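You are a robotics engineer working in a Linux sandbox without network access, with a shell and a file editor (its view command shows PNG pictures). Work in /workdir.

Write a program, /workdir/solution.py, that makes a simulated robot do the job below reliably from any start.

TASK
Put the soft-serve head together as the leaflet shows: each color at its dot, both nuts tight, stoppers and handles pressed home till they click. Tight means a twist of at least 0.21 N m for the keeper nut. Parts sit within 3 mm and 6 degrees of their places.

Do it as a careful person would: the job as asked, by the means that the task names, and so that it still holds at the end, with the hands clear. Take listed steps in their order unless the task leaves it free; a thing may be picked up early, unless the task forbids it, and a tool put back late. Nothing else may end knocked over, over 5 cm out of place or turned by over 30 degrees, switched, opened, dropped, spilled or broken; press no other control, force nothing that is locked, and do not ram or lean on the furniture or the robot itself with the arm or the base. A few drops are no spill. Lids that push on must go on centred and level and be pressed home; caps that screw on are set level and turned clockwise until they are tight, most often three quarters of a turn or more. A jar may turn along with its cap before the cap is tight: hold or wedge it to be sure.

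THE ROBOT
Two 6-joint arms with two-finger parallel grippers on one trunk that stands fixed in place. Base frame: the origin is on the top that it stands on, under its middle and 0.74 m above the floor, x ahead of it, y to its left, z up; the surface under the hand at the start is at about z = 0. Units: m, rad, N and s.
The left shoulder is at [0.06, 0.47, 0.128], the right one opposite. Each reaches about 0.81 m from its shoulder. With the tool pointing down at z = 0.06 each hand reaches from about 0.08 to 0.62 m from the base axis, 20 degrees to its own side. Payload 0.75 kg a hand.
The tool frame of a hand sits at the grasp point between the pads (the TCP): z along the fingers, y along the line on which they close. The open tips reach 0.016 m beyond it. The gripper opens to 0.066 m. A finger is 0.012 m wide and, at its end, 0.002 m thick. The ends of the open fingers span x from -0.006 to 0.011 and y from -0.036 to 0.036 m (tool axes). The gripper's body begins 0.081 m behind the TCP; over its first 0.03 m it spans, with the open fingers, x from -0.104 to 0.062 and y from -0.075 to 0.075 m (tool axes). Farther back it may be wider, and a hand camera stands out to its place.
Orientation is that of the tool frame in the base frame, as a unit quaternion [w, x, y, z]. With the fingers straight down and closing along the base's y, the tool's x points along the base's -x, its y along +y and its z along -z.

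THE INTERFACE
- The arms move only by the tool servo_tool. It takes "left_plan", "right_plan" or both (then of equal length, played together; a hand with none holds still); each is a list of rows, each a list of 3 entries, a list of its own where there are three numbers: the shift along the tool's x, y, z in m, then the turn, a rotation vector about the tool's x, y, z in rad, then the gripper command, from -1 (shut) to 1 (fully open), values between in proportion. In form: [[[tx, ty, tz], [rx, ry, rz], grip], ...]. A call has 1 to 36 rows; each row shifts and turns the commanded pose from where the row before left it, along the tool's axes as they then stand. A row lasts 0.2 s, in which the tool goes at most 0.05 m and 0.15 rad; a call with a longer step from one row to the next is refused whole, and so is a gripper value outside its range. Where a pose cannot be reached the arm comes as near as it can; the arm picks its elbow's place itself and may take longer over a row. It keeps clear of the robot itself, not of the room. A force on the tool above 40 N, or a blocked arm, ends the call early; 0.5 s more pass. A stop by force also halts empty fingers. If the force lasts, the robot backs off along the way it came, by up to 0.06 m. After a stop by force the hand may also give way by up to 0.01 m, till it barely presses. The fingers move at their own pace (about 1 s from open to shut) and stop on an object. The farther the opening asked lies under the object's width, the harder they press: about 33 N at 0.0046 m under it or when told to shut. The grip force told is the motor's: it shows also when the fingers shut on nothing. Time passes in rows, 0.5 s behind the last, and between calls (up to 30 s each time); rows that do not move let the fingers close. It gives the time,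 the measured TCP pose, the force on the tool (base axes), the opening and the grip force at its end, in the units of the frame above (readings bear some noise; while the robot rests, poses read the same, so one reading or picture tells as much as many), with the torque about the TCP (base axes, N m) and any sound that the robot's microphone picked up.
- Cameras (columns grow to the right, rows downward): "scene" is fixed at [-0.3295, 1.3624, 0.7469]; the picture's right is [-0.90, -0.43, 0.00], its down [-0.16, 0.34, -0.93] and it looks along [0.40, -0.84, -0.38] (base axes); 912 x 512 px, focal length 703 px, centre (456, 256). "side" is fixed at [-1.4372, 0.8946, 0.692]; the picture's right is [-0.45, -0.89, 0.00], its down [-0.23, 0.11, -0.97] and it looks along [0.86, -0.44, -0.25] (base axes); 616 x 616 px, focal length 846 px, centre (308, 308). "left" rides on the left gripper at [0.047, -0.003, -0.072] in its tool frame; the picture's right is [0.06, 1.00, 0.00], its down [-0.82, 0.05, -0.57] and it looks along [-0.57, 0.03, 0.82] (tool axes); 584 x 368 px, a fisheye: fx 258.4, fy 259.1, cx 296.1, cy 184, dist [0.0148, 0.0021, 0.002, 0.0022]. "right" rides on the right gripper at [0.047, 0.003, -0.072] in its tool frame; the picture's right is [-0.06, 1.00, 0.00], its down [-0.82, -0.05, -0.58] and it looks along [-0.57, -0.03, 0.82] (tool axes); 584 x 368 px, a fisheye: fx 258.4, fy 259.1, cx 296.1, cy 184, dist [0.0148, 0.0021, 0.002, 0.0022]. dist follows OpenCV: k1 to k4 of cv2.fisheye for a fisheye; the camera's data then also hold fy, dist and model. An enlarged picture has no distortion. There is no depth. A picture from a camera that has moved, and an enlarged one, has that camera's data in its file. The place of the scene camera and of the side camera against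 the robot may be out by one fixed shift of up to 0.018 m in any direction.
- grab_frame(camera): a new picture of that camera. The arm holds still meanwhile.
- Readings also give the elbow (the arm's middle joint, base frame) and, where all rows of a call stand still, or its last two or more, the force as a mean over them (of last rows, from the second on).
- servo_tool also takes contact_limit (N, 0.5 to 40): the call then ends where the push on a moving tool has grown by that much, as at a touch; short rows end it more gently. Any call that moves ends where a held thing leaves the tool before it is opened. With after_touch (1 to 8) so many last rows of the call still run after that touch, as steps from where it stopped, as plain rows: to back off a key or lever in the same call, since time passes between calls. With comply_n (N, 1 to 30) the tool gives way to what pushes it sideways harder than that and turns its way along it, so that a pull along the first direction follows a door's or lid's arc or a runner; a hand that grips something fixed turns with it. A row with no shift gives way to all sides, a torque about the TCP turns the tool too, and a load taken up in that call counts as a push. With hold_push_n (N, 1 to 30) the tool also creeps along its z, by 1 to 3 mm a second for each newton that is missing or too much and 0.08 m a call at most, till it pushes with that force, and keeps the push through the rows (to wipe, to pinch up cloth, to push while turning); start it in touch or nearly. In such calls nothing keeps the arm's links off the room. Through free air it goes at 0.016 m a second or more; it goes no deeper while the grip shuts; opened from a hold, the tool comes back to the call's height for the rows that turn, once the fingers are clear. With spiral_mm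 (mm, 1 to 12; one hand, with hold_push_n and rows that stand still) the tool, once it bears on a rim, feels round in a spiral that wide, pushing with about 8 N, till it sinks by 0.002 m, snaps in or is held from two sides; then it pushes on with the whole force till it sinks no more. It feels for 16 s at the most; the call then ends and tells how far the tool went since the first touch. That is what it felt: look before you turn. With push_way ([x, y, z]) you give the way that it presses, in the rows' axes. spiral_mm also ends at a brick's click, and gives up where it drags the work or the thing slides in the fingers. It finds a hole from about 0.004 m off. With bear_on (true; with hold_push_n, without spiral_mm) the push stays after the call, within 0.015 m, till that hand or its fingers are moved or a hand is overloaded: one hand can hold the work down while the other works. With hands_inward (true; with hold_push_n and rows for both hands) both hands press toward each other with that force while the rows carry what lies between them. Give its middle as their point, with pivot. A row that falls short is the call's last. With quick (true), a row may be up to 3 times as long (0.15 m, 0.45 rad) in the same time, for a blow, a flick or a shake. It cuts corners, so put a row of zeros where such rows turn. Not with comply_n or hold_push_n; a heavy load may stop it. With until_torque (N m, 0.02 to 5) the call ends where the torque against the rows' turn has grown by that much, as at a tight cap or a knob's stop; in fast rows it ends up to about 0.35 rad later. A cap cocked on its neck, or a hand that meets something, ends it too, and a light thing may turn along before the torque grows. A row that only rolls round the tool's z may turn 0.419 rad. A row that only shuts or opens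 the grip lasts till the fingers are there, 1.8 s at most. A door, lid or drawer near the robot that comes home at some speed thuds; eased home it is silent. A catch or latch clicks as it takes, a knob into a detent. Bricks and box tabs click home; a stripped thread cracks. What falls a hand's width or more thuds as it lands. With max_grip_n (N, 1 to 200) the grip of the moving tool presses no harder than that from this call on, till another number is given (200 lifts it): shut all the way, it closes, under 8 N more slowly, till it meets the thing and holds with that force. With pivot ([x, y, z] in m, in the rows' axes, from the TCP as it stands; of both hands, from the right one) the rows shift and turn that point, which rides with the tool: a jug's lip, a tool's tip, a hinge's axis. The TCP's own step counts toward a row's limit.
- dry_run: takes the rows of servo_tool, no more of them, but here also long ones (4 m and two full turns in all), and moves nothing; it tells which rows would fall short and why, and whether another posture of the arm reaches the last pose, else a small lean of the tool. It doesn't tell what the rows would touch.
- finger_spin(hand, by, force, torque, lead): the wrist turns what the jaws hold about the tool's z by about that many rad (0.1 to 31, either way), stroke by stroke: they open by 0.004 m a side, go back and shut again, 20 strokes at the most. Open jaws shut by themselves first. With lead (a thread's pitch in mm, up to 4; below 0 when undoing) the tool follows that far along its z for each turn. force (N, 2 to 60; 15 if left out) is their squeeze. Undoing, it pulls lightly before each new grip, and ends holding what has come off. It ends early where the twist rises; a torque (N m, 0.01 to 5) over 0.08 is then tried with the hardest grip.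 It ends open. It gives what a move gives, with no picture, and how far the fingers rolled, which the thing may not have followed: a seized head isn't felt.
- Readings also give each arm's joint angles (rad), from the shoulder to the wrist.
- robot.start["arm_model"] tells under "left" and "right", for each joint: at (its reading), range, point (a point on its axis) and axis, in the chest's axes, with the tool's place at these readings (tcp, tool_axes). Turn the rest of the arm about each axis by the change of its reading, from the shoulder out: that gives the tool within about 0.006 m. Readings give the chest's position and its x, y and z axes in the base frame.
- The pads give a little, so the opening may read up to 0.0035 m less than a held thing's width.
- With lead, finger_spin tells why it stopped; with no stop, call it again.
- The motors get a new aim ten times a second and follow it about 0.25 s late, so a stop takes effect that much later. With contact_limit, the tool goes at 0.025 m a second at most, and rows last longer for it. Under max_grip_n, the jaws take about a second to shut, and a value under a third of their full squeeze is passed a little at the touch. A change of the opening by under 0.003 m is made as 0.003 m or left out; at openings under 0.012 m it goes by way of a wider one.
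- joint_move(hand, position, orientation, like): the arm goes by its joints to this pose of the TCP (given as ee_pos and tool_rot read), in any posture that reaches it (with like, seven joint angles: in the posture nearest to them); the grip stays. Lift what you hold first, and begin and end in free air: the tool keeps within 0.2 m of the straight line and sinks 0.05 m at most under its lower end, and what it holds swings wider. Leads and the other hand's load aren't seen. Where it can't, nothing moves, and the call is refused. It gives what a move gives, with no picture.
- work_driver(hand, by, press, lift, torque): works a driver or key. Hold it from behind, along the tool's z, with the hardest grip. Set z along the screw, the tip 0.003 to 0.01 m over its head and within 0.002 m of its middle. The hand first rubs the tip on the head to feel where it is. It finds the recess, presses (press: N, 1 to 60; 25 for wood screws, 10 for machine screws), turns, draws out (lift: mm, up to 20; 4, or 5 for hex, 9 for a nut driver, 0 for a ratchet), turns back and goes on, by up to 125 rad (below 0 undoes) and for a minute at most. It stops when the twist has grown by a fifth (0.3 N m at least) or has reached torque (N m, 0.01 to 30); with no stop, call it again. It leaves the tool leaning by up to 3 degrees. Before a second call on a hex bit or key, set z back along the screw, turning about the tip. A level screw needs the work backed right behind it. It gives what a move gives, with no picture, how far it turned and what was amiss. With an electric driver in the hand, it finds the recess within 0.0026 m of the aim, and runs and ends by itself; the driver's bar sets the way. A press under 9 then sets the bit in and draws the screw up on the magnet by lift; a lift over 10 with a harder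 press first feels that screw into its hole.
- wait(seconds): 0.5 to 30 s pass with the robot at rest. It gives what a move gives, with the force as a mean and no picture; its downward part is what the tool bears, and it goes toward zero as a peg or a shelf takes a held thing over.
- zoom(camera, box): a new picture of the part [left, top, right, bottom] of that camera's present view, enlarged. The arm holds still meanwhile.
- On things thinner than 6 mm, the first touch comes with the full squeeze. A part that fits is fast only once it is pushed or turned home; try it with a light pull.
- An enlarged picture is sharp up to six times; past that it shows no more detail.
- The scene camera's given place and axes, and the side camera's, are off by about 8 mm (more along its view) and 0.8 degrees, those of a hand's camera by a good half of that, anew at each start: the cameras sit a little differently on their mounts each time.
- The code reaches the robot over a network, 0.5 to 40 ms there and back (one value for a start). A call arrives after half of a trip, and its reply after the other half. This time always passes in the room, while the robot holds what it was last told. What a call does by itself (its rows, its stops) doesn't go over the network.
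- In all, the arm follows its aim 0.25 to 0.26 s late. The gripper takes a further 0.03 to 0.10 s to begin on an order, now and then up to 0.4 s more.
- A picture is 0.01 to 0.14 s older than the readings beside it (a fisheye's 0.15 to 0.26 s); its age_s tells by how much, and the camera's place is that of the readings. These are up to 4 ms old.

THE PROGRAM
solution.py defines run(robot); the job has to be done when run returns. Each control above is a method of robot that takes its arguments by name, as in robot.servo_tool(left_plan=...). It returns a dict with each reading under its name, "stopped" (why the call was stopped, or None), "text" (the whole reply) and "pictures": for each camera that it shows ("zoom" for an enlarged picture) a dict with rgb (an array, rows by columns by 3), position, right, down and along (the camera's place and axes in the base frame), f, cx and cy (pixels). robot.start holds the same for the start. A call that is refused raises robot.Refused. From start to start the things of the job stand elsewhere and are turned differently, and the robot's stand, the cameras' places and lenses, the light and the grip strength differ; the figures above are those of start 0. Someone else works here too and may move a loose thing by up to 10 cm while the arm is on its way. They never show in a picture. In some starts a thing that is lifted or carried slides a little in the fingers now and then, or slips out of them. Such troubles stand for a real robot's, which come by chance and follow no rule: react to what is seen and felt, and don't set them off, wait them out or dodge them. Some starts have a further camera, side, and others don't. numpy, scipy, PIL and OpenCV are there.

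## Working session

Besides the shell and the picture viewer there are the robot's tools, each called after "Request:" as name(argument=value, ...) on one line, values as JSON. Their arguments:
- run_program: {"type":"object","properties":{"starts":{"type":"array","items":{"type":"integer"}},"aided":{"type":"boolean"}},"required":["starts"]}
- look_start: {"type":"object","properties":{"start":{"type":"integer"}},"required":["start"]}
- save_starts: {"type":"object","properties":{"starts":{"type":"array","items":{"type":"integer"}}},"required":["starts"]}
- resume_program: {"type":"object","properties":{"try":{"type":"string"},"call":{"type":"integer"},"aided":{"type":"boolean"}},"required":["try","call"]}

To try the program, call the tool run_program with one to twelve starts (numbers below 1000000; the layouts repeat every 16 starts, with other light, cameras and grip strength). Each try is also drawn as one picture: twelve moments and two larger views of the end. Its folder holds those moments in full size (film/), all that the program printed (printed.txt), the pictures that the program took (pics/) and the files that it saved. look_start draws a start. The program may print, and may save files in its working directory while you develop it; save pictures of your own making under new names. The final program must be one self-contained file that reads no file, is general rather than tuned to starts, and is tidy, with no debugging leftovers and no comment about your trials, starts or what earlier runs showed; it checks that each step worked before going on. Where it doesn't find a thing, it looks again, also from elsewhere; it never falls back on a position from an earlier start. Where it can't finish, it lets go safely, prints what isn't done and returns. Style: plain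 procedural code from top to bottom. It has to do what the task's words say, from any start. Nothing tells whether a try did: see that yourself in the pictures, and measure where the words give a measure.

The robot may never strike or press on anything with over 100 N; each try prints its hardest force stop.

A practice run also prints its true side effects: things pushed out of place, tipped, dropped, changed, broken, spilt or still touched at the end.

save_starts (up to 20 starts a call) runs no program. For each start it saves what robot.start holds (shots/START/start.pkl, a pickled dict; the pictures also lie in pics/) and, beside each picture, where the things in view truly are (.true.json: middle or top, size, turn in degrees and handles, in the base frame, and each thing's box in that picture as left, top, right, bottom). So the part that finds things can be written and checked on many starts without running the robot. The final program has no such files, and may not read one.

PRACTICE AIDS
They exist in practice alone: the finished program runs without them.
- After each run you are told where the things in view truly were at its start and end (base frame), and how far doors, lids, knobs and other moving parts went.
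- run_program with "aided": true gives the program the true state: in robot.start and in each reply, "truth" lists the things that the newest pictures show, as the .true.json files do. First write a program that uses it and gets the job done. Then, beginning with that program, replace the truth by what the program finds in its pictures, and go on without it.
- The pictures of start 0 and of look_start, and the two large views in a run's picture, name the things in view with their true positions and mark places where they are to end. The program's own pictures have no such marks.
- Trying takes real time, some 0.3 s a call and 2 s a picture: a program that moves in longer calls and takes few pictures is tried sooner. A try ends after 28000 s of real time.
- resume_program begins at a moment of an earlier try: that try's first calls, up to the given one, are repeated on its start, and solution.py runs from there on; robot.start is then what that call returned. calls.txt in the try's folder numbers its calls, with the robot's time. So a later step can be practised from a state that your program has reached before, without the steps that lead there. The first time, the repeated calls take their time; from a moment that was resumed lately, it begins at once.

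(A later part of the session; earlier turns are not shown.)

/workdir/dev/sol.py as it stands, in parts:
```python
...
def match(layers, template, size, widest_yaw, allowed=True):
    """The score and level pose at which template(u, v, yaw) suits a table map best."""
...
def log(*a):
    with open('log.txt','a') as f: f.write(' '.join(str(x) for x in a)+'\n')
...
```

```bash
cd /workdir; cat src/70_handling.py src/75_fitting.py src/80_start.py
```

```text
# ---------------------------------------------------------------- taking, holding and laying down parts

def extent(kind, pose):
    """Points at the ends of a part."""
    return place(pose, [[0, y, 0.008] for y in (-0.112, 0, 0.112)] if kind == 'bar' else [0 * Z, length(kind) * Z])


def refit(hand, part):
    """The likeness and pose, in a new picture, of a resting part that should still be where it was seen."""
    pose, near = part.pose, middle(part)
    views = [snap_at(hand, extent(part.kind, pose), 0.02)]
    DEV.view = views[0]
    if part.kind == 'bar':
        return fit_bar(views, pose, [0.0015] * 3 + [0.04] * 3, (3, 2, 1.2, 0.8, 0.6, 0.5))[::-1]
    likeness = likeness_for(views, part, near, screens(part, near))
    if part.kind == 'spring':
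        return climb(likeness, 'spring', pose, 0.0015, [0.04, 0.04, 0.08], rounds=6)
    shifts = np.stack(grid(*[np.linspace(-0.003, 0.003, 9)] * 2, [0]), 1)
    pose = shifted(pose, shifts[likeness(pose, shifts).argmax()])
    pose, share = fit_round(views, part.kind, pose, (0.0015, 0.04), (1.5, 1, 0.6, 0.4, 0.3), screens(part, near))
    return likeness(pose, np.zeros((1, 3)))[0] + 0.4 * share, pose


def long_axis(kind, pose):
    return pose[:3, 1 if kind == 'bar' else 2]


def carried_along(old, new, kind):
    """The least shift and turn about the vertical that take a part from one pose to another."""
    rot, at = turn(np.cross(long_axis(kind, old), long_axis(kind, new)) * Z), GRASP_HEIGHT[kind] * Z
    return frame(rot, spot(new, at) - rot @ spot(old, at))


def squeezed(kind, held):
    """A part's pose in the tool's frame once the pads have squared and centred it."""
    axis = long_axis(kind, held)
    endwise = abs(axis[1]) > 0.7
    rot = turn(np.cross(axis, unit(axis * ([0, 1, 0] if endwise else [1, 0, 1])))) @ held[:3, :3]
    at = (length(kind) / 2 if endwise else GRASP_HEIGHT[kind]) * Z
    return frame(rot, spot(held, at) * [1, 0, 1] - rot @ at)


def squared(kind, pose, goal):
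    """A part's pose, put on a goal with the least turn."""
    if kind == 'bar':
        return goal @ frame(about(Z, np.pi * (pose[:3, 0] @ goal[:3, 0] < 0)))
    across = np.cross(pose[:3, 2], goal[:3, 2])
    return frame(about(unit(across), np.arctan2(norm(across), pose[:3, 2] @ goal[:3, 2])) @ pose[:3, :3], goal[:3, 3])


def miss_of(hand, pose, point):
    """How far a point that rides with the tool is from where it would be at a pose."""
    return spot(tool(hand), point) - spot(pose, point)


def lower_onto(hand, pose, point, within):
    """Comes down on a pose; the last millimetres serve to take out the offset that the joints' friction leaves."""
    follow(hand, above(hand, pose, 0.012), step=0.008)
    for count in range(10):
        miss = miss_of(hand, pose, point)
        if (norm(miss[:2]) < max(within, 0.00025 * count) and miss[2] < 0.001) or arms[hand].force[2] > TOUCH:
            break
        follow(hand, shifted(pose, min(miss[2], max(0.5 * miss[2] - 0.0005, 0)) * Z), step=0.0015)
    log('   lower', count, (miss_of(hand, pose, point) * 1000).round(1), (to_vector(tool(hand) @ inv(pose))[3:] * 1000).round(), arms[hand].force)


def sink(hand, pose, point, touch=TOUCH, step=0.004):
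    """Goes on down toward a pose in short steps, till it is there or something holds the tool up; gives what is left."""
    before = np.inf
    trace = []
    for _ in range(40):
        miss = miss_of(hand, pose, point)
        left = miss[2]
        trace.append(f'{left * 1000:.1f}/{arms[hand].force[2]:.1f}')
        if left < 0.0003 or arms[hand].force[2] > touch + (0 if before - left < 0.001 else TOUCH):
            break
        before, down = left, min(step, left + 0.001)
        if norm(miss[:2]) > 0.0012:
            follow(hand, shifted(pose, (left - down) * Z), step=0.002)
        else:
            nudge(hand, -down * Z, 0.002)
    log('   sink', *trace, (miss_of(hand, pose, point) * 1000).round(1))
    return left


def measure_hold(hand):
    """Measures how the part lies in the fingers, in which it may have slid."""
    arm, part = arms[hand], arms[hand].part
    pose = tool(hand) @ arm.held
    view = snap_at(hand, extent(part.kind, pose), 0.025)
    score, pose = measure_held(view, part, pose)
    held = inv(tool(hand)) @ pose
    log('   hold', view.n, f'{score:.2f}', 'foot', ((held[:3, 3] - arm.held[:3, 3]) * 1000).round(1), 'axis', ((held[:3, 2] - arm.held[:3, 2]) * 57).round(1), arm.width, DEV.err(part, pose))
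    DEV.draw(view, part.kind, pose)
    arm.held = held


def lose(part, near):
    part.pose, part.placed, part.last = None, False, near


def take(part, move):
    """Grips a part from above, after a last look at where it is, and lifts it unless it only has to be made fast."""
    hand, arm, lift = move.hand, arms[move.hand], max(lift_for(part), LIFT)
    part.failed.append((hand, move.tool))
    arm.opening = min(move.grasp.width + 0.022, OPEN)
    travel(hand, joints_for(hand, above(hand, move.tool, LIFT)), rest=2)
    score, pose = refit(hand, part)
    log('   last look', DEV.view.n, f'{score:.2f}', ((to_vector(pose) - to_vector(part.pose)) * 1000).round(1), DEV.err(part, pose))
    DEV.draw(DEV.view, part.kind, pose)
    if score < 0.8 * LEAST_LIKENESS[part.kind]:
        lose(part, middle(part))
        raise Setback('the part is no longer where it was')
    aim = carried_along(part.pose, pose, part.kind) @ move.tool
    arm.opening = move.grasp.width + 2 * move.grasp.spare
    lower_onto(hand, aim, 0 * Z, 0.001)
    if miss_of(hand, aim, 0 * Z)[2] < 0.004:
        set_fingers(hand, 0.0)
    log('   grip', arm.width, move.grasp.width)
    if not -0.0045 < arm.width - move.grasp.width < 0.002:
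        lose(part, middle(part))
        raise Setback('the part was not gripped')
    part.failed.pop()
    arm.part, arm.held_width = part, arm.width
    arm.held = squeezed(part.kind, inv(tool(hand)) @ pose @ inv(part.pose) @ move.start)
    part.pose, part.origin = None, part.pose
    if not part.placed:
        part.fast = False
        rise(hand, lift + 0.015)
        measure_hold(hand)


def let_go(hand, height):
    """Opens the fingers round the part, which stays where it is, and lifts the hand clear."""
    arm, part = arms[hand], arms[hand].part
    part.pose, arm.part = tool(hand) @ arm.held, None
    set_fingers(hand, arm.held_width + 0.011)
    rise(hand, height)


def carry_to(hand, poses, costs, height):
    """Carries the part to well over a height above the best of some poses; gives that pose, turned as the part arrives."""
    arm = arms[hand]
    grasp = SimpleNamespace(pose=inv(arm.held), width=arm.width)
    effort, tools = postures(hand, arm.part.kind, poses, grasp, obstacles(hand), height - 0.004, 0.0015)
    best = np.argmin(effort + costs)
    log('   carry', effort[best].round(2), joints_for(hand, tools[best]).round(2))
    if not np.isfinite(effort[best]):
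        raise Setback('the part cannot be put there as it is held')
    travel(hand, joints_for(hand, above(hand, tools[best], height + 0.017)), rest=2)
    return tools[best] @ arm.held


def aim_at(hand, pose):
    """The tool pose that puts the held part at a pose, by a new look at how it is held."""
    arm = arms[hand]
    measure_hold(hand)
    return squared(arm.part.kind, tool(hand) @ arm.held, pose) @ inv(arm.held)


def lay_down(hand, poses, costs):
    """Lays the held part gently on the table, and measures how it has come to rest."""
    arm, part = arms[hand], arms[hand].part
    pose = aim_at(hand, carry_to(hand, poses, costs, 0.03))
    centre = spot(arm.held, length(part.kind) / 2 * Z)
    lower_onto(hand, shifted(pose, 0.003 * Z), centre, 0.002)
    sink(hand, shifted(pose, -0.003 * Z), centre, 5.0, 0.0015)
    let_go(hand, 0.05)
    pose = part.pose
    lose(part, middle(part))
    examine(part, pose if part.kind == 'bar' else part.last)


# ---------------------------------------------------------------- fitting parts

def insert(hand, goal):
    """Lowers the held part into its place; where it catches on the rim, lifts it and tries a little to the side."""
    arm, kind = arms[hand], arms[hand].part.kind
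    depth = MOUTH[kind] - SEAT[kind]
    seat = carry_to(hand, [goal.pose], 0, goal.rise)
    aside = unit(tool(hand)[:3, 1] * [1, 1, 0])
    for offset in OFFSETS @ [np.cross(aside, Z), aside]:
        aim, foot = shifted(aim_at(hand, seat), offset), arm.held[:3, 3]
        if np.isinf(fitting_cost(kind, inv(arm.held))):
            raise Setback('the part has swung round in the fingers')
        lower_onto(hand, shifted(aim, (depth + 0.002) * Z), foot, 0.0006)
        left = sink(hand, aim, foot)
        if kind == 'valve' and 0.002 < left < depth - 0.008:
            left = sink(hand, aim, foot, 2 * TOUCH)
        if left < PLAY[kind]:
            return
        DEV.look(hand, 'blocked')
        rise(hand, goal.rise + 0.012 - left)
    raise Setback('the part does not go in')


def press_home(hand):
    """Pushes straight down, a few newtons harder each time, till the click; then takes the load off the arm."""
    arm = arms[hand]
    start, unloaded = tool(hand), shifted(arm.command, 0.005 * Z)
    trace = []
    for _ in range(25):
        trace.append(f'{-miss_of(hand, start, 0 * Z)[2] * 1000:.1f}/{norm((tool(hand) - start)[:2, 3]) * 1000:.1f}/{arm.force[2]:.0f},{norm(arm.force[:2]):.0f}')
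        if arm.part.fast or norm(miss_of(hand, start, 0 * Z)) > 0.012:
            break
        levers = (forward(hand, arm.q + 1e-4 * np.eye(6)) - forward(hand, arm.q))[:, :3, 3] / 1e-4
        more = np.append(-0.4 * arm.force[:2], 3.5)
        play(hand, [forward(hand, inverse(hand, arm.command) - levers @ more / STIFFNESS)])
    log('   press', *trace, arm.part.fast)
    play(hand, straight(arm.command, unloaded, 0.01))


def leans(hand):
    return norm(tool(hand)[:2, 2]) > 0.035


def line_up(hand, goal):
    pose = tool(hand)
    follow(hand, frame(turn(np.cross(pose[:3, 2], -Z)) @ pose[:3, :3], goal.pose[:3, 3] + TURNING_HEIGHT * Z), step=0.002)


def grip_anew(hand, goal):
    """Lets go of the nut, turns the wrist back and takes the nut again, with the tool along the stud."""
    set_fingers(hand, 0.038)
    if leans(hand):
        line_up(hand, goal)
    roll(hand, -2.7 - arms[hand].q[5], 0.4)
    line_up(hand, goal)
    set_fingers(hand, 0.0)


def tighten(hand, goal):
    """Turns the nut clockwise, stroke by stroke, till the twist shows that it is tight."""
    arm = arms[hand]
    nudge(hand, 0.003 * Z, 0.004)
    turned = 0
    for stroke in range(14):
        if stroke or leans(hand):
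            grip_anew(hand, goal)
        free, before = arm.torque[2], arm.q[5]
        if not roll(hand, 2.7 - arm.q[5], 0.1, until_torque=0.1):
            twists = [0, 0]
            while arm.q[5] < 2.85 and len(twists) < 25:
                roll(hand, 0.04, 0.015)
                twists.append(arm.torque[2])
                if min(twists[-2:]) > TIGHT:
                    log('   tight', f'{turned + arm.q[5] - before:.1f}', np.round(twists, 2), (inverse(hand, arm.command) - arm.q)[5].round(3))
                    arm.part.fast = True
                    roll(hand, -0.07, 0.04)
                    return
            log('   creep', np.round(twists, 2))
        turned += arm.q[5] - before
        log('   stroke', f'{turned:.1f}', free, arm.torque[2], arm.width, (spot(inv(goal.pose), tool(hand)[:3, 3]) * 1000).round(1))


def seen_at(views, part, goal):
    """Whether pictures show a part at its goal, or stuck on its way there; if so, keeps its pose."""
    score, pose = measure_seated(views, part, goal.pose)
    log('   check', part.kind, [v.n for v in views], f'{score:.2f}', ((pose - goal.pose)[:3, 3] * 1000).round(1), DEV.err(part, pose))
    DEV.draw(views[-1], part.kind, pose)
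    if score < SEATED_LIKENESS[part.kind]:
        return False
    too_high = pose[2, 3] - SEAT[part.kind]
    part.fast &= too_high < 0.004
    part.pose, part.placed = pose, too_high < (PLAY[part.kind] if part.kind in FASTENED else 0.005)
    return True


def look_at_goal(part, goal):
    points = extent(part.kind, goal.pose)
    points[:, 2] = np.maximum(points[:, 2], HEAD_TOP + 0.003)
    return seen_at(close_ups(nearer_hand(goal.pose[:3, 3]), points, part), part, goal)


def is_done(part):
    return part.pose is not None and part.placed and (part.fast or part.kind not in FASTENED)


def fit(hand, goal):
    """Puts the held part in its place, makes it fast, lets go and looks whether it sits there."""
    part = arms[hand].part
    if not part.placed:
        insert(hand, goal)
    part.placed = True
    if part.kind == 'nut':
        tighten(hand, goal)
    elif part.kind in FASTENED:
        press_home(hand)
    let_go(hand, max(goal.rise + 0.01, 0.05))
    fast = part.fast
    if not (seen_at([snap_at(hand, extent(part.kind, part.pose), 0.025)], part, goal) and is_done(part)):
        part.fast = fast
        lose(part, middle(part))


# ---------------------------------------------------------------- the job

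def list_parts():
    """The parts, in the order in which they are easiest to find."""
    kinds = (('bar', ['metal']), ('valve', FLAVOURS), ('handle', FLAVOURS), ('stopper', ['red'] * 2), ('nut', ['black'] * 2), ('spring', ['coil'] * 3))
    return [SimpleNamespace(kind=kind, colour=colour, pose=None, last=None, failed=[], placed=False, fast=False, home=False)
            for kind, colours in kinds for colour in colours]


def list_steps(dots):
    """The leaflet's steps: kind, colour and place on the head. Of a kind, the place farthest from its board comes first."""
    return ([('stopper', 'red', port) for port in PORTS] + [('valve', colour, (0, y)) for colour, y in zip(dots[::-1], BORES[::-1])]
            + [('spring', 'coil', (0, y)) for y in BORES[::-1]] + [('bar', 'metal', (0, 0))] + [('nut', 'black', (0, y)) for y in STUDS]
            + [('handle', colour, (0, y)) for colour, y in zip(dots, BORES)])


def get_ready():
    """Calibrates both arms on the head, and finds everything on the table."""
    for hand in sorted(SIDE, key=lambda hand: -SIDE[hand] * arms[hand].read[1, 3]):
        go_by_joints(hand, parking_pose(hand))
        arms[hand].parked = True
    world.unsearched = [box(np.eye(4), (0.0, -0.38, 0), (0.7, 0.38, 0.15)), box(np.eye(4), (0.22, -0.7, 0), (0.7, 0.7, 0.15)),
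                        box(np.eye(4), (0.56, -0.3, 0), (0.7, 0.3, 0.27))]
    for hand in SIDE:
        if not arms[other_hand(hand)].parked:
            park(other_hand(hand))
        if not learn_arm(hand):
            raise Setback('the head cannot be seen')
    views = survey_table()
    find_fixtures(views)
    log('fixtures', [(round(float(sc), 2), to_vector(p)[[0, 1, 5]].round(3).tolist()) for sc, p in world.dbg])
    for part in world.parts:
        if search(part, views) and part.kind == 'bar' and part.pose[2, 3] > 0.7 * BAR_REST:
            world.fixtures['rest'] = rest_solids(part.pose)
    world.unsearched = []


def find_again(part, goal):
    """Looks for a part that has slipped, been moved or not been seen yet: round its last place, then everywhere."""
    world.empty = []
    if part.last is not None:
        x, y, _ = part.last
        if norm(part.last[:2] - goal.pose[:2, 3]) < 0.05 and look_at_goal(part, goal):
            return
        world.unsearched = [box(np.eye(4), (x - 0.11, y - 0.11, 0), (x + 0.11, y + 0.11, length(part.kind) + 0.01))]
        if search(part, survey(nearer_hand(part.last), [(x - 0.04, y - 0.04), (x + 0.04, y - 0.04), (x, y + 0.05)])):
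            return
    if not search(part, survey_table()):
        raise Setback('the part cannot be found')


def free_hands():
    """Gets the hands empty and into free air, whatever has gone wrong."""
    for hand, arm in arms.items():
        part = arm.part
        if part is not None:
            arm.part, near = None, spot(tool(hand) @ arm.held, length(part.kind) / 2 * Z)
            play(hand, [arm.command])
            if still_holds(hand) and not part.placed:
                arm.part = part
                rise(hand, np.clip(MOUTH[part.kind] + 0.02 - (tool(hand) @ arm.held)[2, 3], 0.02, 0.09))
                lay_down(hand, *resting_places(part))
                continue
            lose(part, near)
        if not arm.parked:
            set_fingers(hand, max(arm.opening, min(arm.width + 0.01, OPEN)))
            rise(hand, 0.05)


def carry_out(kind, colour, x, y):
    """Does one step, taking the part anew as often as that is needed."""
    goal = goal_at(kind, x, y)
    part = min((part for part in world.parts if (part.kind, part.colour, part.home) == (kind, colour, False)),
               key=lambda part: 9 if part.pose is None else norm(middle(part) - goal.pose[:3, 3]))
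    DEV.before(part, goal)
    troubled = False
    for _ in range(14):
        try:
            if troubled:
                free_hands()
            if part.pose is None:
                find_again(part, goal)
            world.unsearched, troubled = [], False
            if is_done(part):
                part.home = True
                DEV.after(part, goal)
                return
            move = plan_move(part, goal)
            DEV.plan(part, move)
            take(part, move)
            if move.rest is None:
                fit(move.hand, goal)
            else:
                lay_down(move.hand, [move.rest], 0)
        except (Setback, world.robot.Refused) as setback:
            log('!!', kind, colour, str(setback)[:200], 'call', DEV.all)
            troubled = True
    raise Setback(f'the {kind} could not be fitted')


def withdraw():
    """Lets go safely, at the worst by setting a part down right under the hand, and takes the hands away."""
    for attempt in range(4):
        try:
            for hand, arm in arms.items():
                if arm.part is not None and attempt > 1:
                    sink(hand, shifted(tool(hand), -0.4 * Z), 0 * Z, step=0.008)
                    let_go(hand, 0.05)
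            if attempt or any(arm.part is not None for arm in arms.values()):
                free_hands()
            for hand in SIDE:
                if not arms[hand].parked:
                    park(hand)
            return
        except (Setback, world.robot.Refused):
            continue


def run(robot):
    begin(robot)
    world.parts = list_parts()
    try:
        get_ready()
        for kind, colour, (x, y) in list_steps(read_dots()):
            DEV.checkpoint()
            carry_out(kind, colour, x, y)
    except (Setback, robot.Refused) as setback:
        print('Stopped:', setback)
    withdraw()
    left = [f'{part.colour} {part.kind}' for part in world.parts if not part.home]
    print('Not done: ' + ', '.join(left) if left else 'The head is assembled.')
```

```bash
cd /workdir; cat dev/harness.py
```

```text
# ======== DEV HARNESS ========
import sys, pickle, time, os, traceback
np.set_printoptions(precision=4, suppress=True, linewidth=200)
DEV = SimpleNamespace(n=0, truth=None, t0=time.time(), tag='', calls=0)
def log(*a):
    with open('log.txt','a') as f: f.write(' '.join(str(x) for x in a)+'\n')
def extra(r):
    skip=('time_s','ee_pos','tool_rot','contact_force','wrist_torque','width','gripper_force','joint angles','elbow','chest','joints allow','mean force','head pan','stops so far')
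    return ' | '.join(l for l in r['text'].split('\n') if not any(k in l.split(':')[0] for k in skip))
class Proxy:
    def __init__(s, robot): s._r=robot; s.start=robot.start; s.Refused=robot.Refused; DEV.truth=robot.start.get('truth')
    def __getattr__(s, name):
        def call(**kw):
            r=getattr(s._r,name)(**kw)
            if r.get('truth'): DEV.truth=r['truth']
            DEV.all+=1; DEV.time=r.get('time_s',DEV.time)
            if name not in('zoom','grab_frame','dry_run'):
                DEV.calls+=1
                e=extra(r)
                if e or r['stopped']: log(f"   [call {DEV.all} t={r['time_s']}] {e}"[:300])
            return r
        return call
_snap=snap
def snap(hand, box=WIDE):
    v=_snap(hand,box); os.makedirs('v',exist_ok=True); v.n=DEV.n; DEV.n+=1
    d={k:x for k,x in vars(v).items() if k not in('smooth','rgb')}
    d.update(png=cv2.imencode('.jpg',v.rgb[...,::-1],[cv2.IMWRITE_JPEG_QUALITY,98,cv2.IMWRITE_JPEG_SAMPLING_FACTOR,cv2.IMWRITE_JPEG_SAMPLING_FACTOR_444])[1],truth=DEV.truth,tag=DEV.tag,call=DEV.calls,tool=tool(hand),head=world.head,held=getattr(arms[hand],'held',None))
    pickle.dump(d,open(f'v/{v.n:04d}.pkl','wb')); return v
def save_state(name='state'):
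    pickle.dump((arms,{k:v for k,v in vars(world).items() if k not in('robot',)},DEV.calls),open(name+'.pkl','wb'))
def load_state(path,robot=None):
    a,w,DEV.calls=pickle.load(open(path,'rb')); arms.clear(); arms.update(a); vars(world).update(w); world.robot=robot
    for p in world.parts:
        for k,x in (('fast',p.home),('placed',False),('last',None),('failed',[])): vars(p).setdefault(k,x)
    for a in arms.values(): vars(a).setdefault('astray',False)
def load_view(path):
    d=pickle.load(open(path,'rb')); v=SimpleNamespace(**d); v.rgb=np.ascontiguousarray(cv2.imdecode(v.png,1)[...,::-1]); v.smooth=cv2.GaussianBlur(v.rgb.astype(np.float32),(0,0),0.8); return v
def _draw(v,kind,pose):
    im=v.rgb.copy()
    P=helix() if kind=='spring' else bar_outline(v,pose)[0] if kind=='bar' else head_outline(v,pose)[0] if kind=='head' else round_outline(kind,eye_in(v,pose))[0]
    for p in project(v,place(pose,P)): cv2.circle(im,tuple(np.round(np.clip(p,-999,9999)*8).astype(int).tolist()),12,(255,0,255),-1,cv2.LINE_AA,3)
    os.makedirs('d',exist_ok=True); cv2.imwrite(f'd/{v.n:04d}_{kind}.jpg',im[...,::-1])
DEV.draw=_draw
def truth(word,near=None):
    c=[t for t in (DEV.truth or []) if word in t['name']]
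    if near is not None: c=sorted(c,key=lambda t:norm(np.array(t['centre'])-near))[:1]
    return [(t['name'],t['centre'],t.get('tilt')) for t in c]
_WORD={'stopper':'stopper','valve':'draw valve','spring':'spring','bar':'keeper bar','nut':'nut','handle':'draw handle'}
def _err(part,pose):
    c=spot(pose,length(part.kind)/2*Z); T=[t for t in (DEV.truth or []) if _WORD[part.kind] in t['name']]
    if not T: return 'T-'
    t=min(T,key=lambda t:norm(np.array(t['centre'])-c))
    return f"T{((c-np.array(t['centre']))*1000).round(1)} tilt {np.degrees(np.arccos(np.clip(pose[2,2],-1,1))):.0f}/{t.get('tilt')}"
DEV.err=_err
def _plan(part,m):
    g=m.grasp; a=np.degrees(np.arctan2(-g.pose[2,0],-g.pose[2,2])) if abs(g.pose[2,1])<.5 else 999
    log(f'===== {part.kind} {part.colour} {m.hand} ang {a:.0f} lean {np.degrees(np.arccos(-m.tool[2,2])):.0f} cost {m.cost:.1f} pick {m.pick:.1f} end {m.end:.1f} at',(middle(part)*1000).round(),'rest',None if m.rest is None else m.rest[:3,3].round(2),'call',DEV.calls,f't={DEV.time:.0f} cpu={time.process_time():.0f} real={time.time()-DEV.t0:.0f}')
DEV.plan=_plan; DEV.time=0; DEV.all=0
def _look(hand,tag):
    a=arms[hand]; P=tool(hand)@a.held; v=snap_at(hand,extent(a.part.kind,P),.02); DEV.draw(v,a.part.kind,P); log('  ',tag,v.n,DEV.err(a.part,P))
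DEV.look=_look
def _checkpoint():
    k=sum(p.home for p in world.parts); save_state(f'state{k}'); log(f'-- checkpoint {k} after robot call {DEV.all}')
DEV.checkpoint=_checkpoint
DEV.survey=False
def _probe(tag):
    def f(part,goal):
        if not DEV.survey: return
        keep=dict(vars(part)); DEV.tag=(tag,part.kind,part.colour,goal.pose); log('  probe',tag)
        try: look_at_goal(part,goal)
        except Setback as e: log('  probe failed',e)
        vars(part).update(keep); DEV.tag=''
    return f
DEV.before=_probe('empty'); DEV.after=_probe('full')
DEV.rec=[]
_play=play
def play(hand,poses,**o):
    try: return _play(hand,poses,**o)
    finally:
        a=arms[hand]; DEV.rec.append((hand,inverse(hand,a.command),a.q,a.force,a.torque,sys._getframe(2).f_code.co_name,a.astray,DEV.all,a.width))
if 'run' in globals():
    _run=run
    def run(robot):
        try: _run(Proxy(robot))
        except Exception: log(traceback.format_exc()); print('CRASH')
        log('END',[p.kind for p in world.parts if not p.home],f't={DEV.time:.0f} cpu={time.process_time():.0f} real={time.time()-DEV.t0:.0f}'); save_state(); pickle.dump(DEV.rec,open('rec.pkl','wb'))
```

```bash
cd /workdir; sed -n 222,300p runs/022_start37/log.txt | cut -c1-260
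```

```text
   lower 3 [-0.1 -0.9  0.9] [-5. -4.  3.] [0.1 0.7 1.3]
   grip 0.0267 0.0272
   hold 159 1.56 foot [-0.2 -0.3  0.4] axis [-0.2  1.1  0.1] 0.0267 T[0.9 0.5 0.4] tilt 1/1
   carry 0.03 [1.04 0.49 1.06 0.01 1.35 0.14]
   [call 700 t=1090.7] stopped in row 4 (right hand): the held thing left the tool; the commanded pose is now the measured one
!! nut black stopped in row 4 (right hand): the held thing left the tool; the commanded pose is now the measured one call 700
candidates nut [0.51, 0.23, 0.18, 0.18, 0.16, 0.13]
examine nut black 1.53 [ 0.0343 -0.2626 -0.0045  0.0046  0.0003  0.2454] False
===== nut black right ang -15 lean 15 cost 1.6 pick 0.7 end 0.9 at [  34. -263.    5.] rest None call 549 t=1107 cpu=99 real=1529
   last look 165 1.67 [  0.1  -0.6   1.4 -28.   10.1 786.7] T[-52.7   5.1 -52.1] tilt 1/1
   lower 3 [0.  0.2 0.7] [-1.  1. -2.] [-0.9  0.6  1.4]
   grip 0.0264 0.0272
   hold 166 1.48 foot [-0.5  0.1 -0.1] axis [ 2.3 -0.1  0.6] 0.0264 T[ 1.7  0.5 -3. ] tilt 1/179
   carry 0.13 [ 1.14  0.62  0.85 -0.24  1.58 -1.89]
   hold 167 1.34 foot [-0.  -0.1 -0. ] axis [0.  0.3 0. ] 0.0264 T[ 2.7  0.6 -3.7] tilt 1/179
   lower 2 [-0.2  0.4 -2.2] [-4. -2.  3.] [3.3 8.4 2.5]
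   sink 13.8/2.5 9.4/2.2 8.7/2.3 1.7/1.1 -0.5/1.5 [-0.1 -0.5 -0.5]
   stroke 5.4 -0.03 0.07 0.0267 [ 0.3 -0.  25.2]
   stroke 10.8 -0.02 0.03 0.0261 [ 0.1 -0.2 28.9]
   stroke 16.2 -0.01 -0.03 0.0264 [-0.4  1.  24.5]
   stroke 21.6 -0.04 0.01 0.0267 [-0.1 -0.4 29.1]
   stroke 27.0 -0.02 0.01 0.0174 [ 0.4 -1.6 31.6]
   stroke 32.3 -0.02 0.01 0.0261 [ 0.5 -0.4 28.8]
   stroke 37.7 -0.01 -0.02 0.0267 [-0.4 -0.2 23.8]
   stroke 43.1 0.01 -0.02 0.0267 [-0.4  0.1 23.5]
   stroke 48.5 0.0 0.02 0.0261 [ 0.1 -1.3 29. ]
   stroke 53.9 -0.04 0.01 0.0264 [-0.1  0.3 25.4]
   stroke 59.3 0.01 -0.03 0.0267 [ 0.3  0.7 20.8]
   stroke 64.7 -0.03 -0.01 0.0267 [-0.4  0.4 26.8]
   stroke 70.1 -0.06 0.01 0.0261 [-0.3 -0.3 28. ]
   stroke 75.5 -0.04 0.02 0.0264 [ 0.3 -0.8 28.6]
   check nut [168] 1.35 [ 0.  1. -3.] T[ 2.   2.3 -3. ] tilt 0/180
   check nut [169, 170] 1.13 [ 0.  1. -3.] T[ 2.   2.3 -3. ] tilt 0/180
===== nut black right ang 15 lean 15 cost 0.8 pick 0.3 end 0.5 at [332.   4. 157.] rest None call 655 t=1409 cpu=102 real=1901
   last look 171 1.49 [  0.2  -0.9  -1.5  11.2   9.  -21.4] T[ 2.3  1.3 -4.5] tilt 1/180
   lower 9 [ 1.4 -0.5  0.2] [-2. -3. -2.] [0.3 2.1 1. ]
   grip 0.0261 0.0272
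   stroke 5.4 0.0 0.03 0.0267 [-0.4 -0.1 27.9]
   stroke 10.8 0.0 -0.01 0.0264 [ 0.5 -0.  22.8]
   stroke 16.2 -0.01 0.04 0.0261 [ 0.6 -0.2 25.9]
   stroke 21.6 0.01 0.02 0.0267 [-1.  -0.  25.3]
   stroke 27.0 0.0 -0.04 0.0261 [-0.4 -0.3 27.6]
   stroke 32.3 -0.02 -0.02 0.0261 [-0.3  1.1 24.7]
   stroke 37.7 -0.02 0.0 0.0267 [ 0.  -0.1 27. ]
   stroke 43.1 0.01 -0.01 0.0267 [ 0.5 -0.4 26.2]
   stroke 48.5 -0.01 0.03 0.0261 [-0.2 -0.3 27.2]
   stroke 53.9 -0.01 0.01 0.0264 [-0.8  0.2 28.1]
   stroke 59.3 -0.01 0.02 0.0267 [ 0.4 -0.1 26.9]
   stroke 64.6 -0.02 0.02 0.0267 [ 0.1  0.6 24.3]
   stroke 70.0 0.02 0.01 0.0261 [ 0.2  0.7 24.6]
   stroke 75.4 0.0 0.04 0.0261 [-0.4 -0.4 24.4]
   check nut [172] 1.36 [ 0.  0. -3.] T[ 2.   1.3 -3. ] tilt 0/180
   check nut [173, 174] 1.09 [ 0.  0. -3.] T[ 2.   1.3 -3. ] tilt 0/180
===== nut black right ang 15 lean 15 cost 0.8 pick 0.3 end 0.5 at [332.   3. 157.] rest None call 759 t=1702 cpu=104 real=2240
   last look 175 1.43 [-1.9 -1.5 -0.7  8.6 37.3 10.2] T[ 0.5 -0.3 -3.7] tilt 2/180
   lower 2 [-0.3  0.1 -0.6] [ 3. -1.  3.] [3.4 5.3 1.3]
   grip 0.0261 0.0272
   stroke 5.4 0.02 -0.01 0.0267 [-0.5 -0.4 29.4]
   stroke 10.8 -0.02 0.03 0.0261 [-0.3 -0.1 20.1]
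   stroke 16.2 -0.01 0.01 0.0261 [ 0.5 -0.6 24.9]
   stroke 21.5 -0.02 -0.03 0.0267 [ 0.2  0.1 26.3]
   stroke 26.9 -0.01 -0.03 0.0267 [-0.5 -0.5 25.3]
   stroke 32.3 0.01 0.01 0.0261 [-0.5  0.1 23.4]
   stroke 37.7 -0.05 0.03 0.0264 [-0.3 -0.4 28.7]
   stroke 43.1 -0.02 0.02 0.0174 [ 0.2  0.2 32.2]
   stroke 48.5 -0.02 0.04 0.0267 [ 0.7  0.5 23.9]
   stroke 53.8 0.01 0.0 0.0261 [-0.6 -0.6 24.4]
   stroke 59.2 0.01 -0.01 0.0261 [ 0.2  0.3 27.4]
   stroke 64.6 0.01 0.01 0.0261 [ 0.  -0.5 28.2]
   stroke 70.0 -0.01 0.01 0.0264 [ 0.4  0.5 28.1]
   stroke 75.4 -0.04 -0.01 0.0174 [ 0.3 -1.6 32.2]
   check nut [176] 1.28 [-1.  0. -3.] T[ 1.   1.3 -3. ] tilt 0/180
   check nut [177, 178] 1.05 [ 0.  0. -3.] T[ 2.   1.3 -3. ] tilt 0/180
===== nut black right ang 15 lean 15 cost 0.8 pick 0.3 end 0.5 at [332.   3. 157.] rest None call 856 t=2001 cpu=106 real=2607
   last look 179 1.43 [-1.8 -1.1 -0.6  1.4 36.1 78.7] T[ 0.6  0.2 -3.6] tilt 2/180
   lower 3 [ 0.4 -0.6 -1.4] [ 3. -6. -1.] [2.9 5.8 0.4]
   grip 0.0261 0.0272
   stroke 5.4 -0.05 0.0 0.0267 [ 0.6  0.3 28.3]
   stroke 10.8 0.01 -0.03 0.0264 [ 0.2 -0.7 30. ]
```

```bash
cd /workdir; sed -n 185,240p runs/022_start38/log.txt | cut -c1-260; echo; sed -n 40,110p runs/022_start47/log.txt | cut -c1-260
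```

```text
   hold 148 0.75 foot [-0.6  0.1  0.5] axis [ 0.1 -0.3 -0. ] 0.0274 T[-0.1  1.5  0.3] tilt 1/1
   lower 2 [ 0.1  0.1 -6. ] [8. 6. 0.] [ 2.4 -5.8 -0.1]
   sink 32.0/-0.1 29.4/-0.6 24.4/-0.6 22.4/0.7 21.1/2.6 19.1/1.0 15.7/2.0 11.3/0.8 8.0/1.1 7.0/0.6 3.1/0.6 0.5/1.3 0.0/3.7 [-0.  -0.2  0. ]
   check bar [149] 0.40 [0. 0. 0.] T[-0.9  1.5  0. ] tilt 0/0
  probe full
   check bar [150, 151] 0.52 [-1.  0. -1.] T[-1.9  1.5 -1. ] tilt 0/0
-- checkpoint 9 after robot call 606
  probe empty
   check nut [152, 153] 0.10 [ 2.  2. -3.] T[227.9 323.5 147. ] tilt 0/0
===== nut black left ang 15 lean 15 cost 1.1 pick 0.6 end 0.5 at [  53. -169.   10.] rest None call 456 t=926 cpu=100 real=1273
   last look 154 1.77 [  0.3  -2.3   1.  -18.3  10.6 -14.7] T[ 0.6 -0.1  1.1] tilt 2/0
   lower 3 [-0.7  0.5 -5.1] [ 2. -3.  3.] [-0.1 -7.3  5.1]
   grip 0.0262 0.0272
   hold 155 1.58 foot [-0.   0.  -1.3] axis [-0.9 -0.3  0.2] 0.0262 T[0.8 0.9 2. ] tilt 1/1
   carry inf [-0.87 -0.    1.8  -0.2   1.17  0.92]
!! nut black the part cannot be put there as it is held call 619
   carry inf [-1.29  1.29  0.19 -0.1   1.42  0.44]
!! nut black the part cannot be put there as it is held call 621
   carry inf [-1.29  1.29  0.19 -0.1   1.42  0.44]
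!! nut black the part cannot be put there as it is held call 623
   carry inf [-1.29  1.29  0.19 -0.1   1.42  0.44]
!! nut black the part cannot be put there as it is held call 625
   carry inf [-1.29  1.29  0.19 -0.1   1.42  0.44]
!! nut black the part cannot be put there as it is held call 627
   carry inf [-1.29  1.29  0.19 -0.1   1.42  0.44]
!! nut black the part cannot be put there as it is held call 629
   carry inf [-1.29  1.29  0.19 -0.1   1.42  0.44]
!! nut black the part cannot be put there as it is held call 631
   carry inf [-1.29  1.29  0.19 -0.1   1.42  0.44]
!! nut black the part cannot be put there as it is held call 633
   carry inf [-1.29  1.29  0.19 -0.1   1.42  0.44]
!! nut black the part cannot be put there as it is held call 635
   carry inf [-1.29  1.29  0.19 -0.1   1.42  0.44]
!! nut black the part cannot be put there as it is held call 637
   carry inf [-1.29  1.29  0.19 -0.1   1.42  0.44]
!! nut black the part cannot be put there as it is held call 639
   carry inf [-1.29  1.29  0.19 -0.1   1.42  0.44]
!! nut black the part cannot be put there as it is held call 641
   carry inf [-1.29  1.29  0.19 -0.1   1.42  0.44]
!! nut black the part cannot be put there as it is held call 643
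   carry inf [-1.29  1.29  0.19 -0.1   1.42  0.44]
!! nut black the part cannot be put there as it is held call 645
   carry inf [-1.29  1.29  0.19 -0.1   1.42  0.44]
   carry inf [-1.29  1.29  0.19 -0.1   1.42  0.44]
   sink 400.0/0.8 391.9/2.0 384.2/2.1 376.9/1.6 368.3/1.5 361.0/0.7 353.4/0.8 356.4/0.5 343.6/0.7 333.9/0.1 325.1/0.4 324.1/-1.7 317.8/1.8 309.9/1.3 303.0/2.1 295.4/1.2 288.6/-0.2 285.1/1.8 276.9/2.3 269.1/1.8 261.6/1.1 253.6/0.9 244.1/0.2 238.6/1.6 227.6/0.9 
END ['handle', 'handle', 'handle', 'nut', 'nut'] t=1019 cpu=102 real=1376

   carry 1.02 [ 0.75  0.84  0.95  1.06  1.28 -1.68]
   hold 65 0.84 foot [-0.  0.  0.] axis [-0.  -0.1  0. ] 0.0164 T[ 1.6  1.  -0.2] tilt 2/1
   lower 5 [-0.5 -0.1  0.9] [-0.  1. -1.] [-0.5 -0.2  0.5]
   sink 22.9/0.5 19.2/1.0 16.9/1.4 11.6/1.1 7.7/2.2 3.8/-0.1 1.5/3.4 1.4/6.8 [-0.3  0.3  1.4]
   [call 167 t=299.9] heard: snap
   press -0.0/0.0/7,1 -0.0/0.1/10,1 0.1/0.2/15,1 0.1/0.3/17,4 0.1/0.4/20,4 0.2/0.5/23,4 1.1/0.7/23,4 True
   check stopper [66] 0.63 [-1.  2. -1.] T[ 1.3  2.3 -1. ] tilt 0/0
  probe full
   check stopper [67, 68] 0.67 [0. 0. 2.] T[2.3 0.3 2. ] tilt 0/0
-- checkpoint 1 after robot call 176
  probe empty
   check stopper [69, 70] 0.04 [ 0.  0. 12.] T[   2.6 -123.7   12. ] tilt 0/0
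===== stopper red right ang 0 lean 0 cost 0.3 pick 0.2 end 0.0 at [ 307. -236.   28.] rest None call 110 t=328 cpu=56 real=520
   last look 71 0.85 [ 0.2  0.2  0.6  5.8 -2.8  0. ] T[ 2.9  0.3 -0.4] tilt 0/0
   lower 4 [-0.4  0.2 -0.7] [-2.  5. -2.] [0.2 0.5 0.5]
   grip 0.0164 0.018
   hold 72 0.78 foot [-24.2  -1.9  -1. ] axis [32.8  1.5 10.8] 0.0164 T[ 6.9 11.6 -3.8] tilt 34/1
   carry 0.32 [0.69 0.75 0.89 0.57 1.72 1.22]
   hold 73 0.84 foot [ 22.6   2.2 -13.1] axis [-15.4  -0.9  -7.9] 0.0164 T[ 6.  -1.5 12.5] tilt 19/35
   lower 6 [ 3.4 -2.2  6.2] [ 4. -3. -4.] [5.9 1.  6.7]
   sink 28.2/6.7 28.1/15.0 [ 3.3 -2.2 28.1]
   blocked 74 T[ 1.8  0.9 13.1] tilt 0/16
   hold 75 0.90 foot [-9.5 -1.2 -5.5] axis [15.6  1.3  8.1] 0.0164 T[ 5.5 -2.3 15.2] tilt 18/13
   lower 4 [ 1.2 -2.1 -0. ] [-7.  0. -7.] [  6.1 -11.6   7.5]
   sink 22.0/7.5 16.2/7.1 16.0/11.2 [ 1.3 -1.9 16. ]
   blocked 76 T[ 3.8 -1.5 15. ] tilt 0/3
   hold 77 0.82 foot [ 3.4  0.9 20. ] axis [-14.7  -1.8  -7.8] 0.0162 T[-3.2  4.3 -0.6] tilt 17/7
   lower 8 [ 1.5  0.3 -3.2] [ 1.  1. -5.] [2.8 1.4 1.5]
   sink 18.8/1.5 18.7/4.5 18.7/8.6 [ 0.6  0.8 18.7]
   blocked 78 T[-2.5  3.2 -2.3] tilt 1/13
   hold 79 0.97 foot [-3.8  0.2 -2.9] axis [ 3.5 -0.3  1.4] 0.0162 T[ 0.6  2.1 -0.8] tilt 3/12
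   lower 6 [-0.2 -0.1 -2.4] [ 3.  2. -0.] [4.3 2.4 6.2]
   sink 19.6/6.2 19.6/8.7 [-0.1 -0.  19.6]
   blocked 80 T[ 0.1  1.9 -0.4] tilt 0/9
   hold 81 1.04 foot [-0.4 -0.1 -0.1] axis [0.5 0.1 0.2] 0.0162 T[-0.1  1.6  0.1] tilt 1/9
   lower 4 [-0.7  0.7 -1.8] [-4.  7. -0.] [2.2 2.3 0.9]
   sink 20.2/0.9 19.9/9.7 [-0.9  1.1 19.9]
   blocked 82 T[ 0.5  1.5 -0.1] tilt 0/8
   hold 83 1.02 foot [-0.  -0.   0.1] axis [-0.  0. -0.] 0.0162 T[ 0.6  1.8 -0. ] tilt 1/8
   lower 2 [-0.3  0.3 -0.2] [ 2. -5.  3.] [5.9 5.6 1.1]
   sink 21.8/1.1 19.9/0.6 19.9/5.6 19.9/6.1 19.9/9.1 [-0.2 -0.1 19.9]
   blocked 84 T[ 0.2  1.6 -0.1] tilt 1/9
   hold 85 1.02 foot [ 0.  -0.1 -0.1] axis [-0.   0.1 -0. ] 0.0162 T[ 0.4  1.3 -0.6] tilt 1/9
   lower 3 [ 0.3 -0.1 -2. ] [3. 7. 5.] [1.9 1.9 2.8]
   sink 20.0/2.8 20.0/6.3 20.0/6.9 [ 0.3 -0.1 20. ]
   blocked 86 T[0.8 1.4 0. ] tilt 0/8
   hold 87 0.98 foot [0.5 0.4 0.1] axis [-0.6 -0.7 -0.3] 0.0162 T[ 0.4  1.4 -0.7] tilt 1/9
   lower 4 [ 0.1 -0.7 -2.7] [-1. -1. -4.] [0.1 0.3 0. ]
   sink 19.3/0.0 19.3/5.5 19.3/6.0 19.2/11.6 [ 0.3 -0.4 19.2]
   blocked 88 T[-0.1  2.3  0.2] tilt 1/9
!! stopper red the part does not go in call 277
   carry inf [ 1.13  1.42  0.19  1.11  2.22 -1.17]
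!! stopper red the part cannot be put there as it is held call 279
   carry inf [ 1.13  1.42  0.19  1.11  2.22 -1.17]
!! stopper red the part cannot be put there as it is held call 281
   carry inf [ 1.13  1.42  0.19  1.11  2.22 -1.17]
!! stopper red the part cannot be put there as it is held call 283
   carry inf [ 1.13  1.42  0.19  1.11  2.22 -1.17]
!! stopper red the part cannot be put there as it is held call 285
   carry inf [ 1.13  1.42  0.19  1.11  2.22 -1.17]
!! stopper red the part cannot be put there as it is held call 287
   carry inf [ 1.13  1.42  0.19  1.11  2.22 -1.17]
!! stopper red the part cannot be put there as it is held call 289
   carry inf [ 1.13  1.42  0.19  1.11  2.22 -1.17]
!! stopper red the part cannot be put there as it is held call 291
   carry inf [ 1.13  1.42  0.19  1.11  2.22 -1.17]
!! stopper red the part cannot be put there as it is held call 293
   carry inf [ 1.13  1.42  0.19  1.11  2.22 -1.17]
!! stopper red the part cannot be put there as it is held call 295
   carry inf [ 1.13  1.42  0.19  1.11  2.22 -1.17]
!! stopper red the part cannot be put there as it is held call 297
```

```bash
cd /workdir; cat > dev/holds.py <<'E'
import sys,glob,re,numpy as np
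run=int(sys.argv[1])
for d in sorted(glob.glob(f'/workdir/runs/{run:03d}_*'),key=lambda d:int(d.split('start')[1])):
    cur=''
    for i,l in enumerate(open(d+'/log.txt')):
        if l.startswith('====='): cur=' '.join(l.split()[1:8])
        m=re.match(r'\s+hold (\d+) ([\d.-]+) foot \[(.*?)\] axis \[(.*?)\] ([\d.]+) (.*)',l)
        if m:
            f=np.array(m[3].split(),float); a=np.array(m[4].split(),float)
            if np.linalg.norm(f)>3 or np.linalg.norm(a)>4: print(d.split('start')[1],i+1,cur,'|',l.strip()[5:])
E
python3 dev/holds.py 22
```

```text
32 94 valve yellow left ang 25 lean 25 | 95 1.21 foot [-2.6 -0.8  1.4] axis [ 1.5  0.4 -0.6] 0.0106 T[ 3.8 -0.3  0.3] tilt 1/1
32 109 valve blue left ang 15 lean 15 | 103 1.18 foot [-1.  -0.1 17.9] axis [-0. -0.  0.] 0.0106 T[ 3.6 -1.1 -0.8] tilt 2/1
32 124 valve brown left ang 15 lean 15 | 111 1.10 foot [-3.8 -0.7  0.9] axis [ 2.   0.3 -0.5] 0.0106 T[ 4.4 -1.3 -0.9] tilt 0/0
32 251 nut black right ang 0 lean 3 | 183 1.80 foot [ 0.2 -0.1  3.3] axis [-0.9  0.9  0. ] 0.026 T[ 4.  -0.  -0.4] tilt 2/3
33 75 stopper red right ang 45 lean 45 | 80 0.66 foot [-0.7  0.3  7.1] axis [-4.  -0.9  4.6] 0.0162 T[ 1.6  6.5 -5.8] tilt 7/1
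33 113 stopper red right ang 45 lean 45 | 98 0.70 foot [-1.3  0.9  7.5] axis [-3.  -2.2  3.4] 0.0162 T[-4.8 -1.7 -7.7] tilt 97/91
33 157 stopper red right ang 45 lean 46 | 119 0.71 foot [-1.1  0.8  7.5] axis [-3.1 -2.1  3.5] 0.0162 T[-5.8 -2.4 -7.8] tilt 97/91
33 198 valve yellow left ang 15 lean 15 | 139 1.10 foot [-3.1 -0.2  0.8] axis [ 1.7  0.1 -0.4] 0.0105 T[ 3.4 -1.7 -0.6] tilt 0/0
33 434 handle yellow right ang -90 lean 19 | 259 0.65 foot [ 4.6 -0.2 25.1] axis [ -5.8   0.4 -24.5] 0.0253 T[ -0.5  -1.2 -10.1] tilt 60/85
33 436 handle yellow right ang -90 lean 19 | 260 0.79 foot [ -6.3   3.1 -22.2] axis [ 5.7 -3.1 23.8] 0.0248 T[-0.1 -2.7 -0.5] tilt 112/111
33 444 handle yellow right ang 45 lean 42 | 264 0.87 foot [1.  0.2 3. ] axis [-3.1 -0.8  3.2] 0.024 T[-2.1 -4.2 -5.2] tilt 93/89
33 446 handle yellow right ang 45 lean 42 | 265 0.87 foot [-0.4 -0.2 -3.1] axis [ 1.8  0.9 -2. ] 0.024 T[ 3.2 -0.7 -0.1] tilt 2/3
35 97 valve blue left ang 15 lean 15 | 91 1.15 foot [-4.1 -0.2  1.7] axis [ 2.   0.1 -0.5] 0.0106 T[-7.2  2.1 -0.3] tilt 1/1
35 112 valve brown left ang 15 lean 15 | 99 1.08 foot [-5.1  0.5  1.4] axis [ 2.6 -0.3 -0.6] 0.0106 T[-7.2  1.7 -0.9] tilt 1/1
35 309 handle yellow right ang 45 lean 42 | 193 0.86 foot [ 0.3 -0.8  3.2] axis [-1.8  0.8  2. ] 0.0239 T[-3.9 -0.7 -4. ] tilt 91/87
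37 76 valve yellow left ang 15 lean 15 | 80 1.23 foot [-3.1 -0.9  0.8] axis [ 1.6  0.6 -0.4] 0.0105 T[ 1.9  2.1 -0.3] tilt 0/1
37 91 valve blue left ang 15 lean 15 | 88 1.17 foot [-5.2 -0.8  1.3] axis [ 2.8  0.5 -0.7] 0.0105 T[ 1.5  1.  -1.1] tilt 1/1
37 106 valve brown left ang 15 lean 15 | 96 1.16 foot [-4.   0.2  0.7] axis [ 2.2 -0.  -0.5] 0.0105 T[ 1.9  1.6 -0.5] tilt 1/1
38 84 valve yellow left ang 15 lean 15 | 89 1.18 foot [-3.4 -0.2  1. ] axis [ 1.8  0.1 -0.4] 0.0106 T[-2.3  2.  -0.7] tilt 1/1
40 82 valve yellow left ang 25 lean 25 | 83 1.10 foot [-2.7 -1.7  1.3] axis [ 1.3  0.8 -0.6] 0.0106 T[-2.1  2.8 -1.2] tilt 0/1
40 97 valve blue left ang 15 lean 15 | 91 1.13 foot [-4.6 -0.2  1.2] axis [ 2.3 -0.  -0.6] 0.0106 T[-2.3  3.1 -1.4] tilt 1/1
40 191 nut black right ang 45 lean 45 | 144 1.21 foot [-2.3  0.4  8.3] axis [-6.3 -2.   8.1] 0.0268 T[-7.9  6.9 -5. ] tilt 11/0
41 87 valve blue left ang 25 lean 25 | 86 1.11 foot [-3.9  1.2  1.9] axis [ 1.9 -0.7 -0.8] 0.0107 T[-4.1  2.   0.4] tilt 1/1
41 102 valve brown left ang 15 lean 15 | 94 1.12 foot [-4.6  0.3  1.6] axis [ 2.4 -0.2 -0.6] 0.0106 T[-3.2  1.8 -0.1] tilt 1/1
42 118 valve blue left ang 25 lean 25 | 104 1.20 foot [-2.8  0.3  1.4] axis [ 1.3 -0.  -0.6] 0.0107 T[-5.3  0.3 -0.5] tilt 0/1
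42 133 valve brown left ang 15 lean 15 | 112 1.20 foot [-3.2  0.5  0.4] axis [ 1.7 -0.1 -0.4] 0.0107 T[-5.2  0.2  0. ] tilt 0/1
43 229 nut black right ang 15 lean 14 | 164 1.62 foot [-1.3  0.1  2.9] axis [ 0.2 -0.3 -0.1] 0.0264 T[ 2.2  4.  -0.4] tilt 1/1
43 251 nut black right ang 45 lean 43 | 177 1.27 foot [2.3 0.1 2.7] axis [ 0.  -0.1 -0.1] 0.0261 T[-2.5  4.6 -0. ] tilt 1/1
43 358 handle yellow right ang -60 lean 28 | 224 0.73 foot [18.  -0.1 19.8] axis [-18.   -0.1 -19.2] 0.0244 T[ -2.6   5.9 -10.4] tilt 59/85
43 360 handle yellow right ang -60 lean 28 | 225 0.78 foot [17.8  0.1  9. ] axis [-17.8  -0.2  -7.8] 0.0244 T[ -3.3   5.2 -18.3] tilt 66/112
46 77 valve yellow left ang 25 lean 25 | 84 1.17 foot [-3.4 -2.2  2. ] axis [ 1.7  1.1 -0.7] 0.0106 T[ 2.9  0.7 -1.3] tilt 1/1
46 219 nut black right ang 0 lean 0 | 155 1.65 foot [-2.1  0.1  2.2] axis [ 2.4 -0.5  0.1] 0.0269 T[1.8 1.8 0.1] tilt 1/1
47 56 stopper red right ang 0 lean 0 | 72 0.78 foot [-24.2  -1.9  -1. ] axis [32.8  1.5 10.8] 0.0164 T[ 6.9 11.6 -3.8] tilt 34/1
47 58 stopper red right ang 0 lean 0 | 73 0.84 foot [ 22.6   2.2 -13.1] axis [-15.4  -0.9  -7.9] 0.0164 T[ 6.  -1.5 12.5] tilt 19/35
47 62 stopper red right ang 0 lean 0 | 75 0.90 foot [-9.5 -1.2 -5.5] axis [15.6  1.3  8.1] 0.0164 T[ 5.5 -2.3 15.2] tilt 18/13
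47 66 stopper red right ang 0 lean 0 | 77 0.82 foot [ 3.4  0.9 20. ] axis [-14.7  -1.8  -7.8] 0.0162 T[-3.2  4.3 -0.6] tilt 17/7
47 70 stopper red right ang 0 lean 0 | 79 0.97 foot [-3.8  0.2 -2.9] axis [ 3.5 -0.3  1.4] 0.0162 T[ 0.6  2.1 -0.8] tilt 3/12
```

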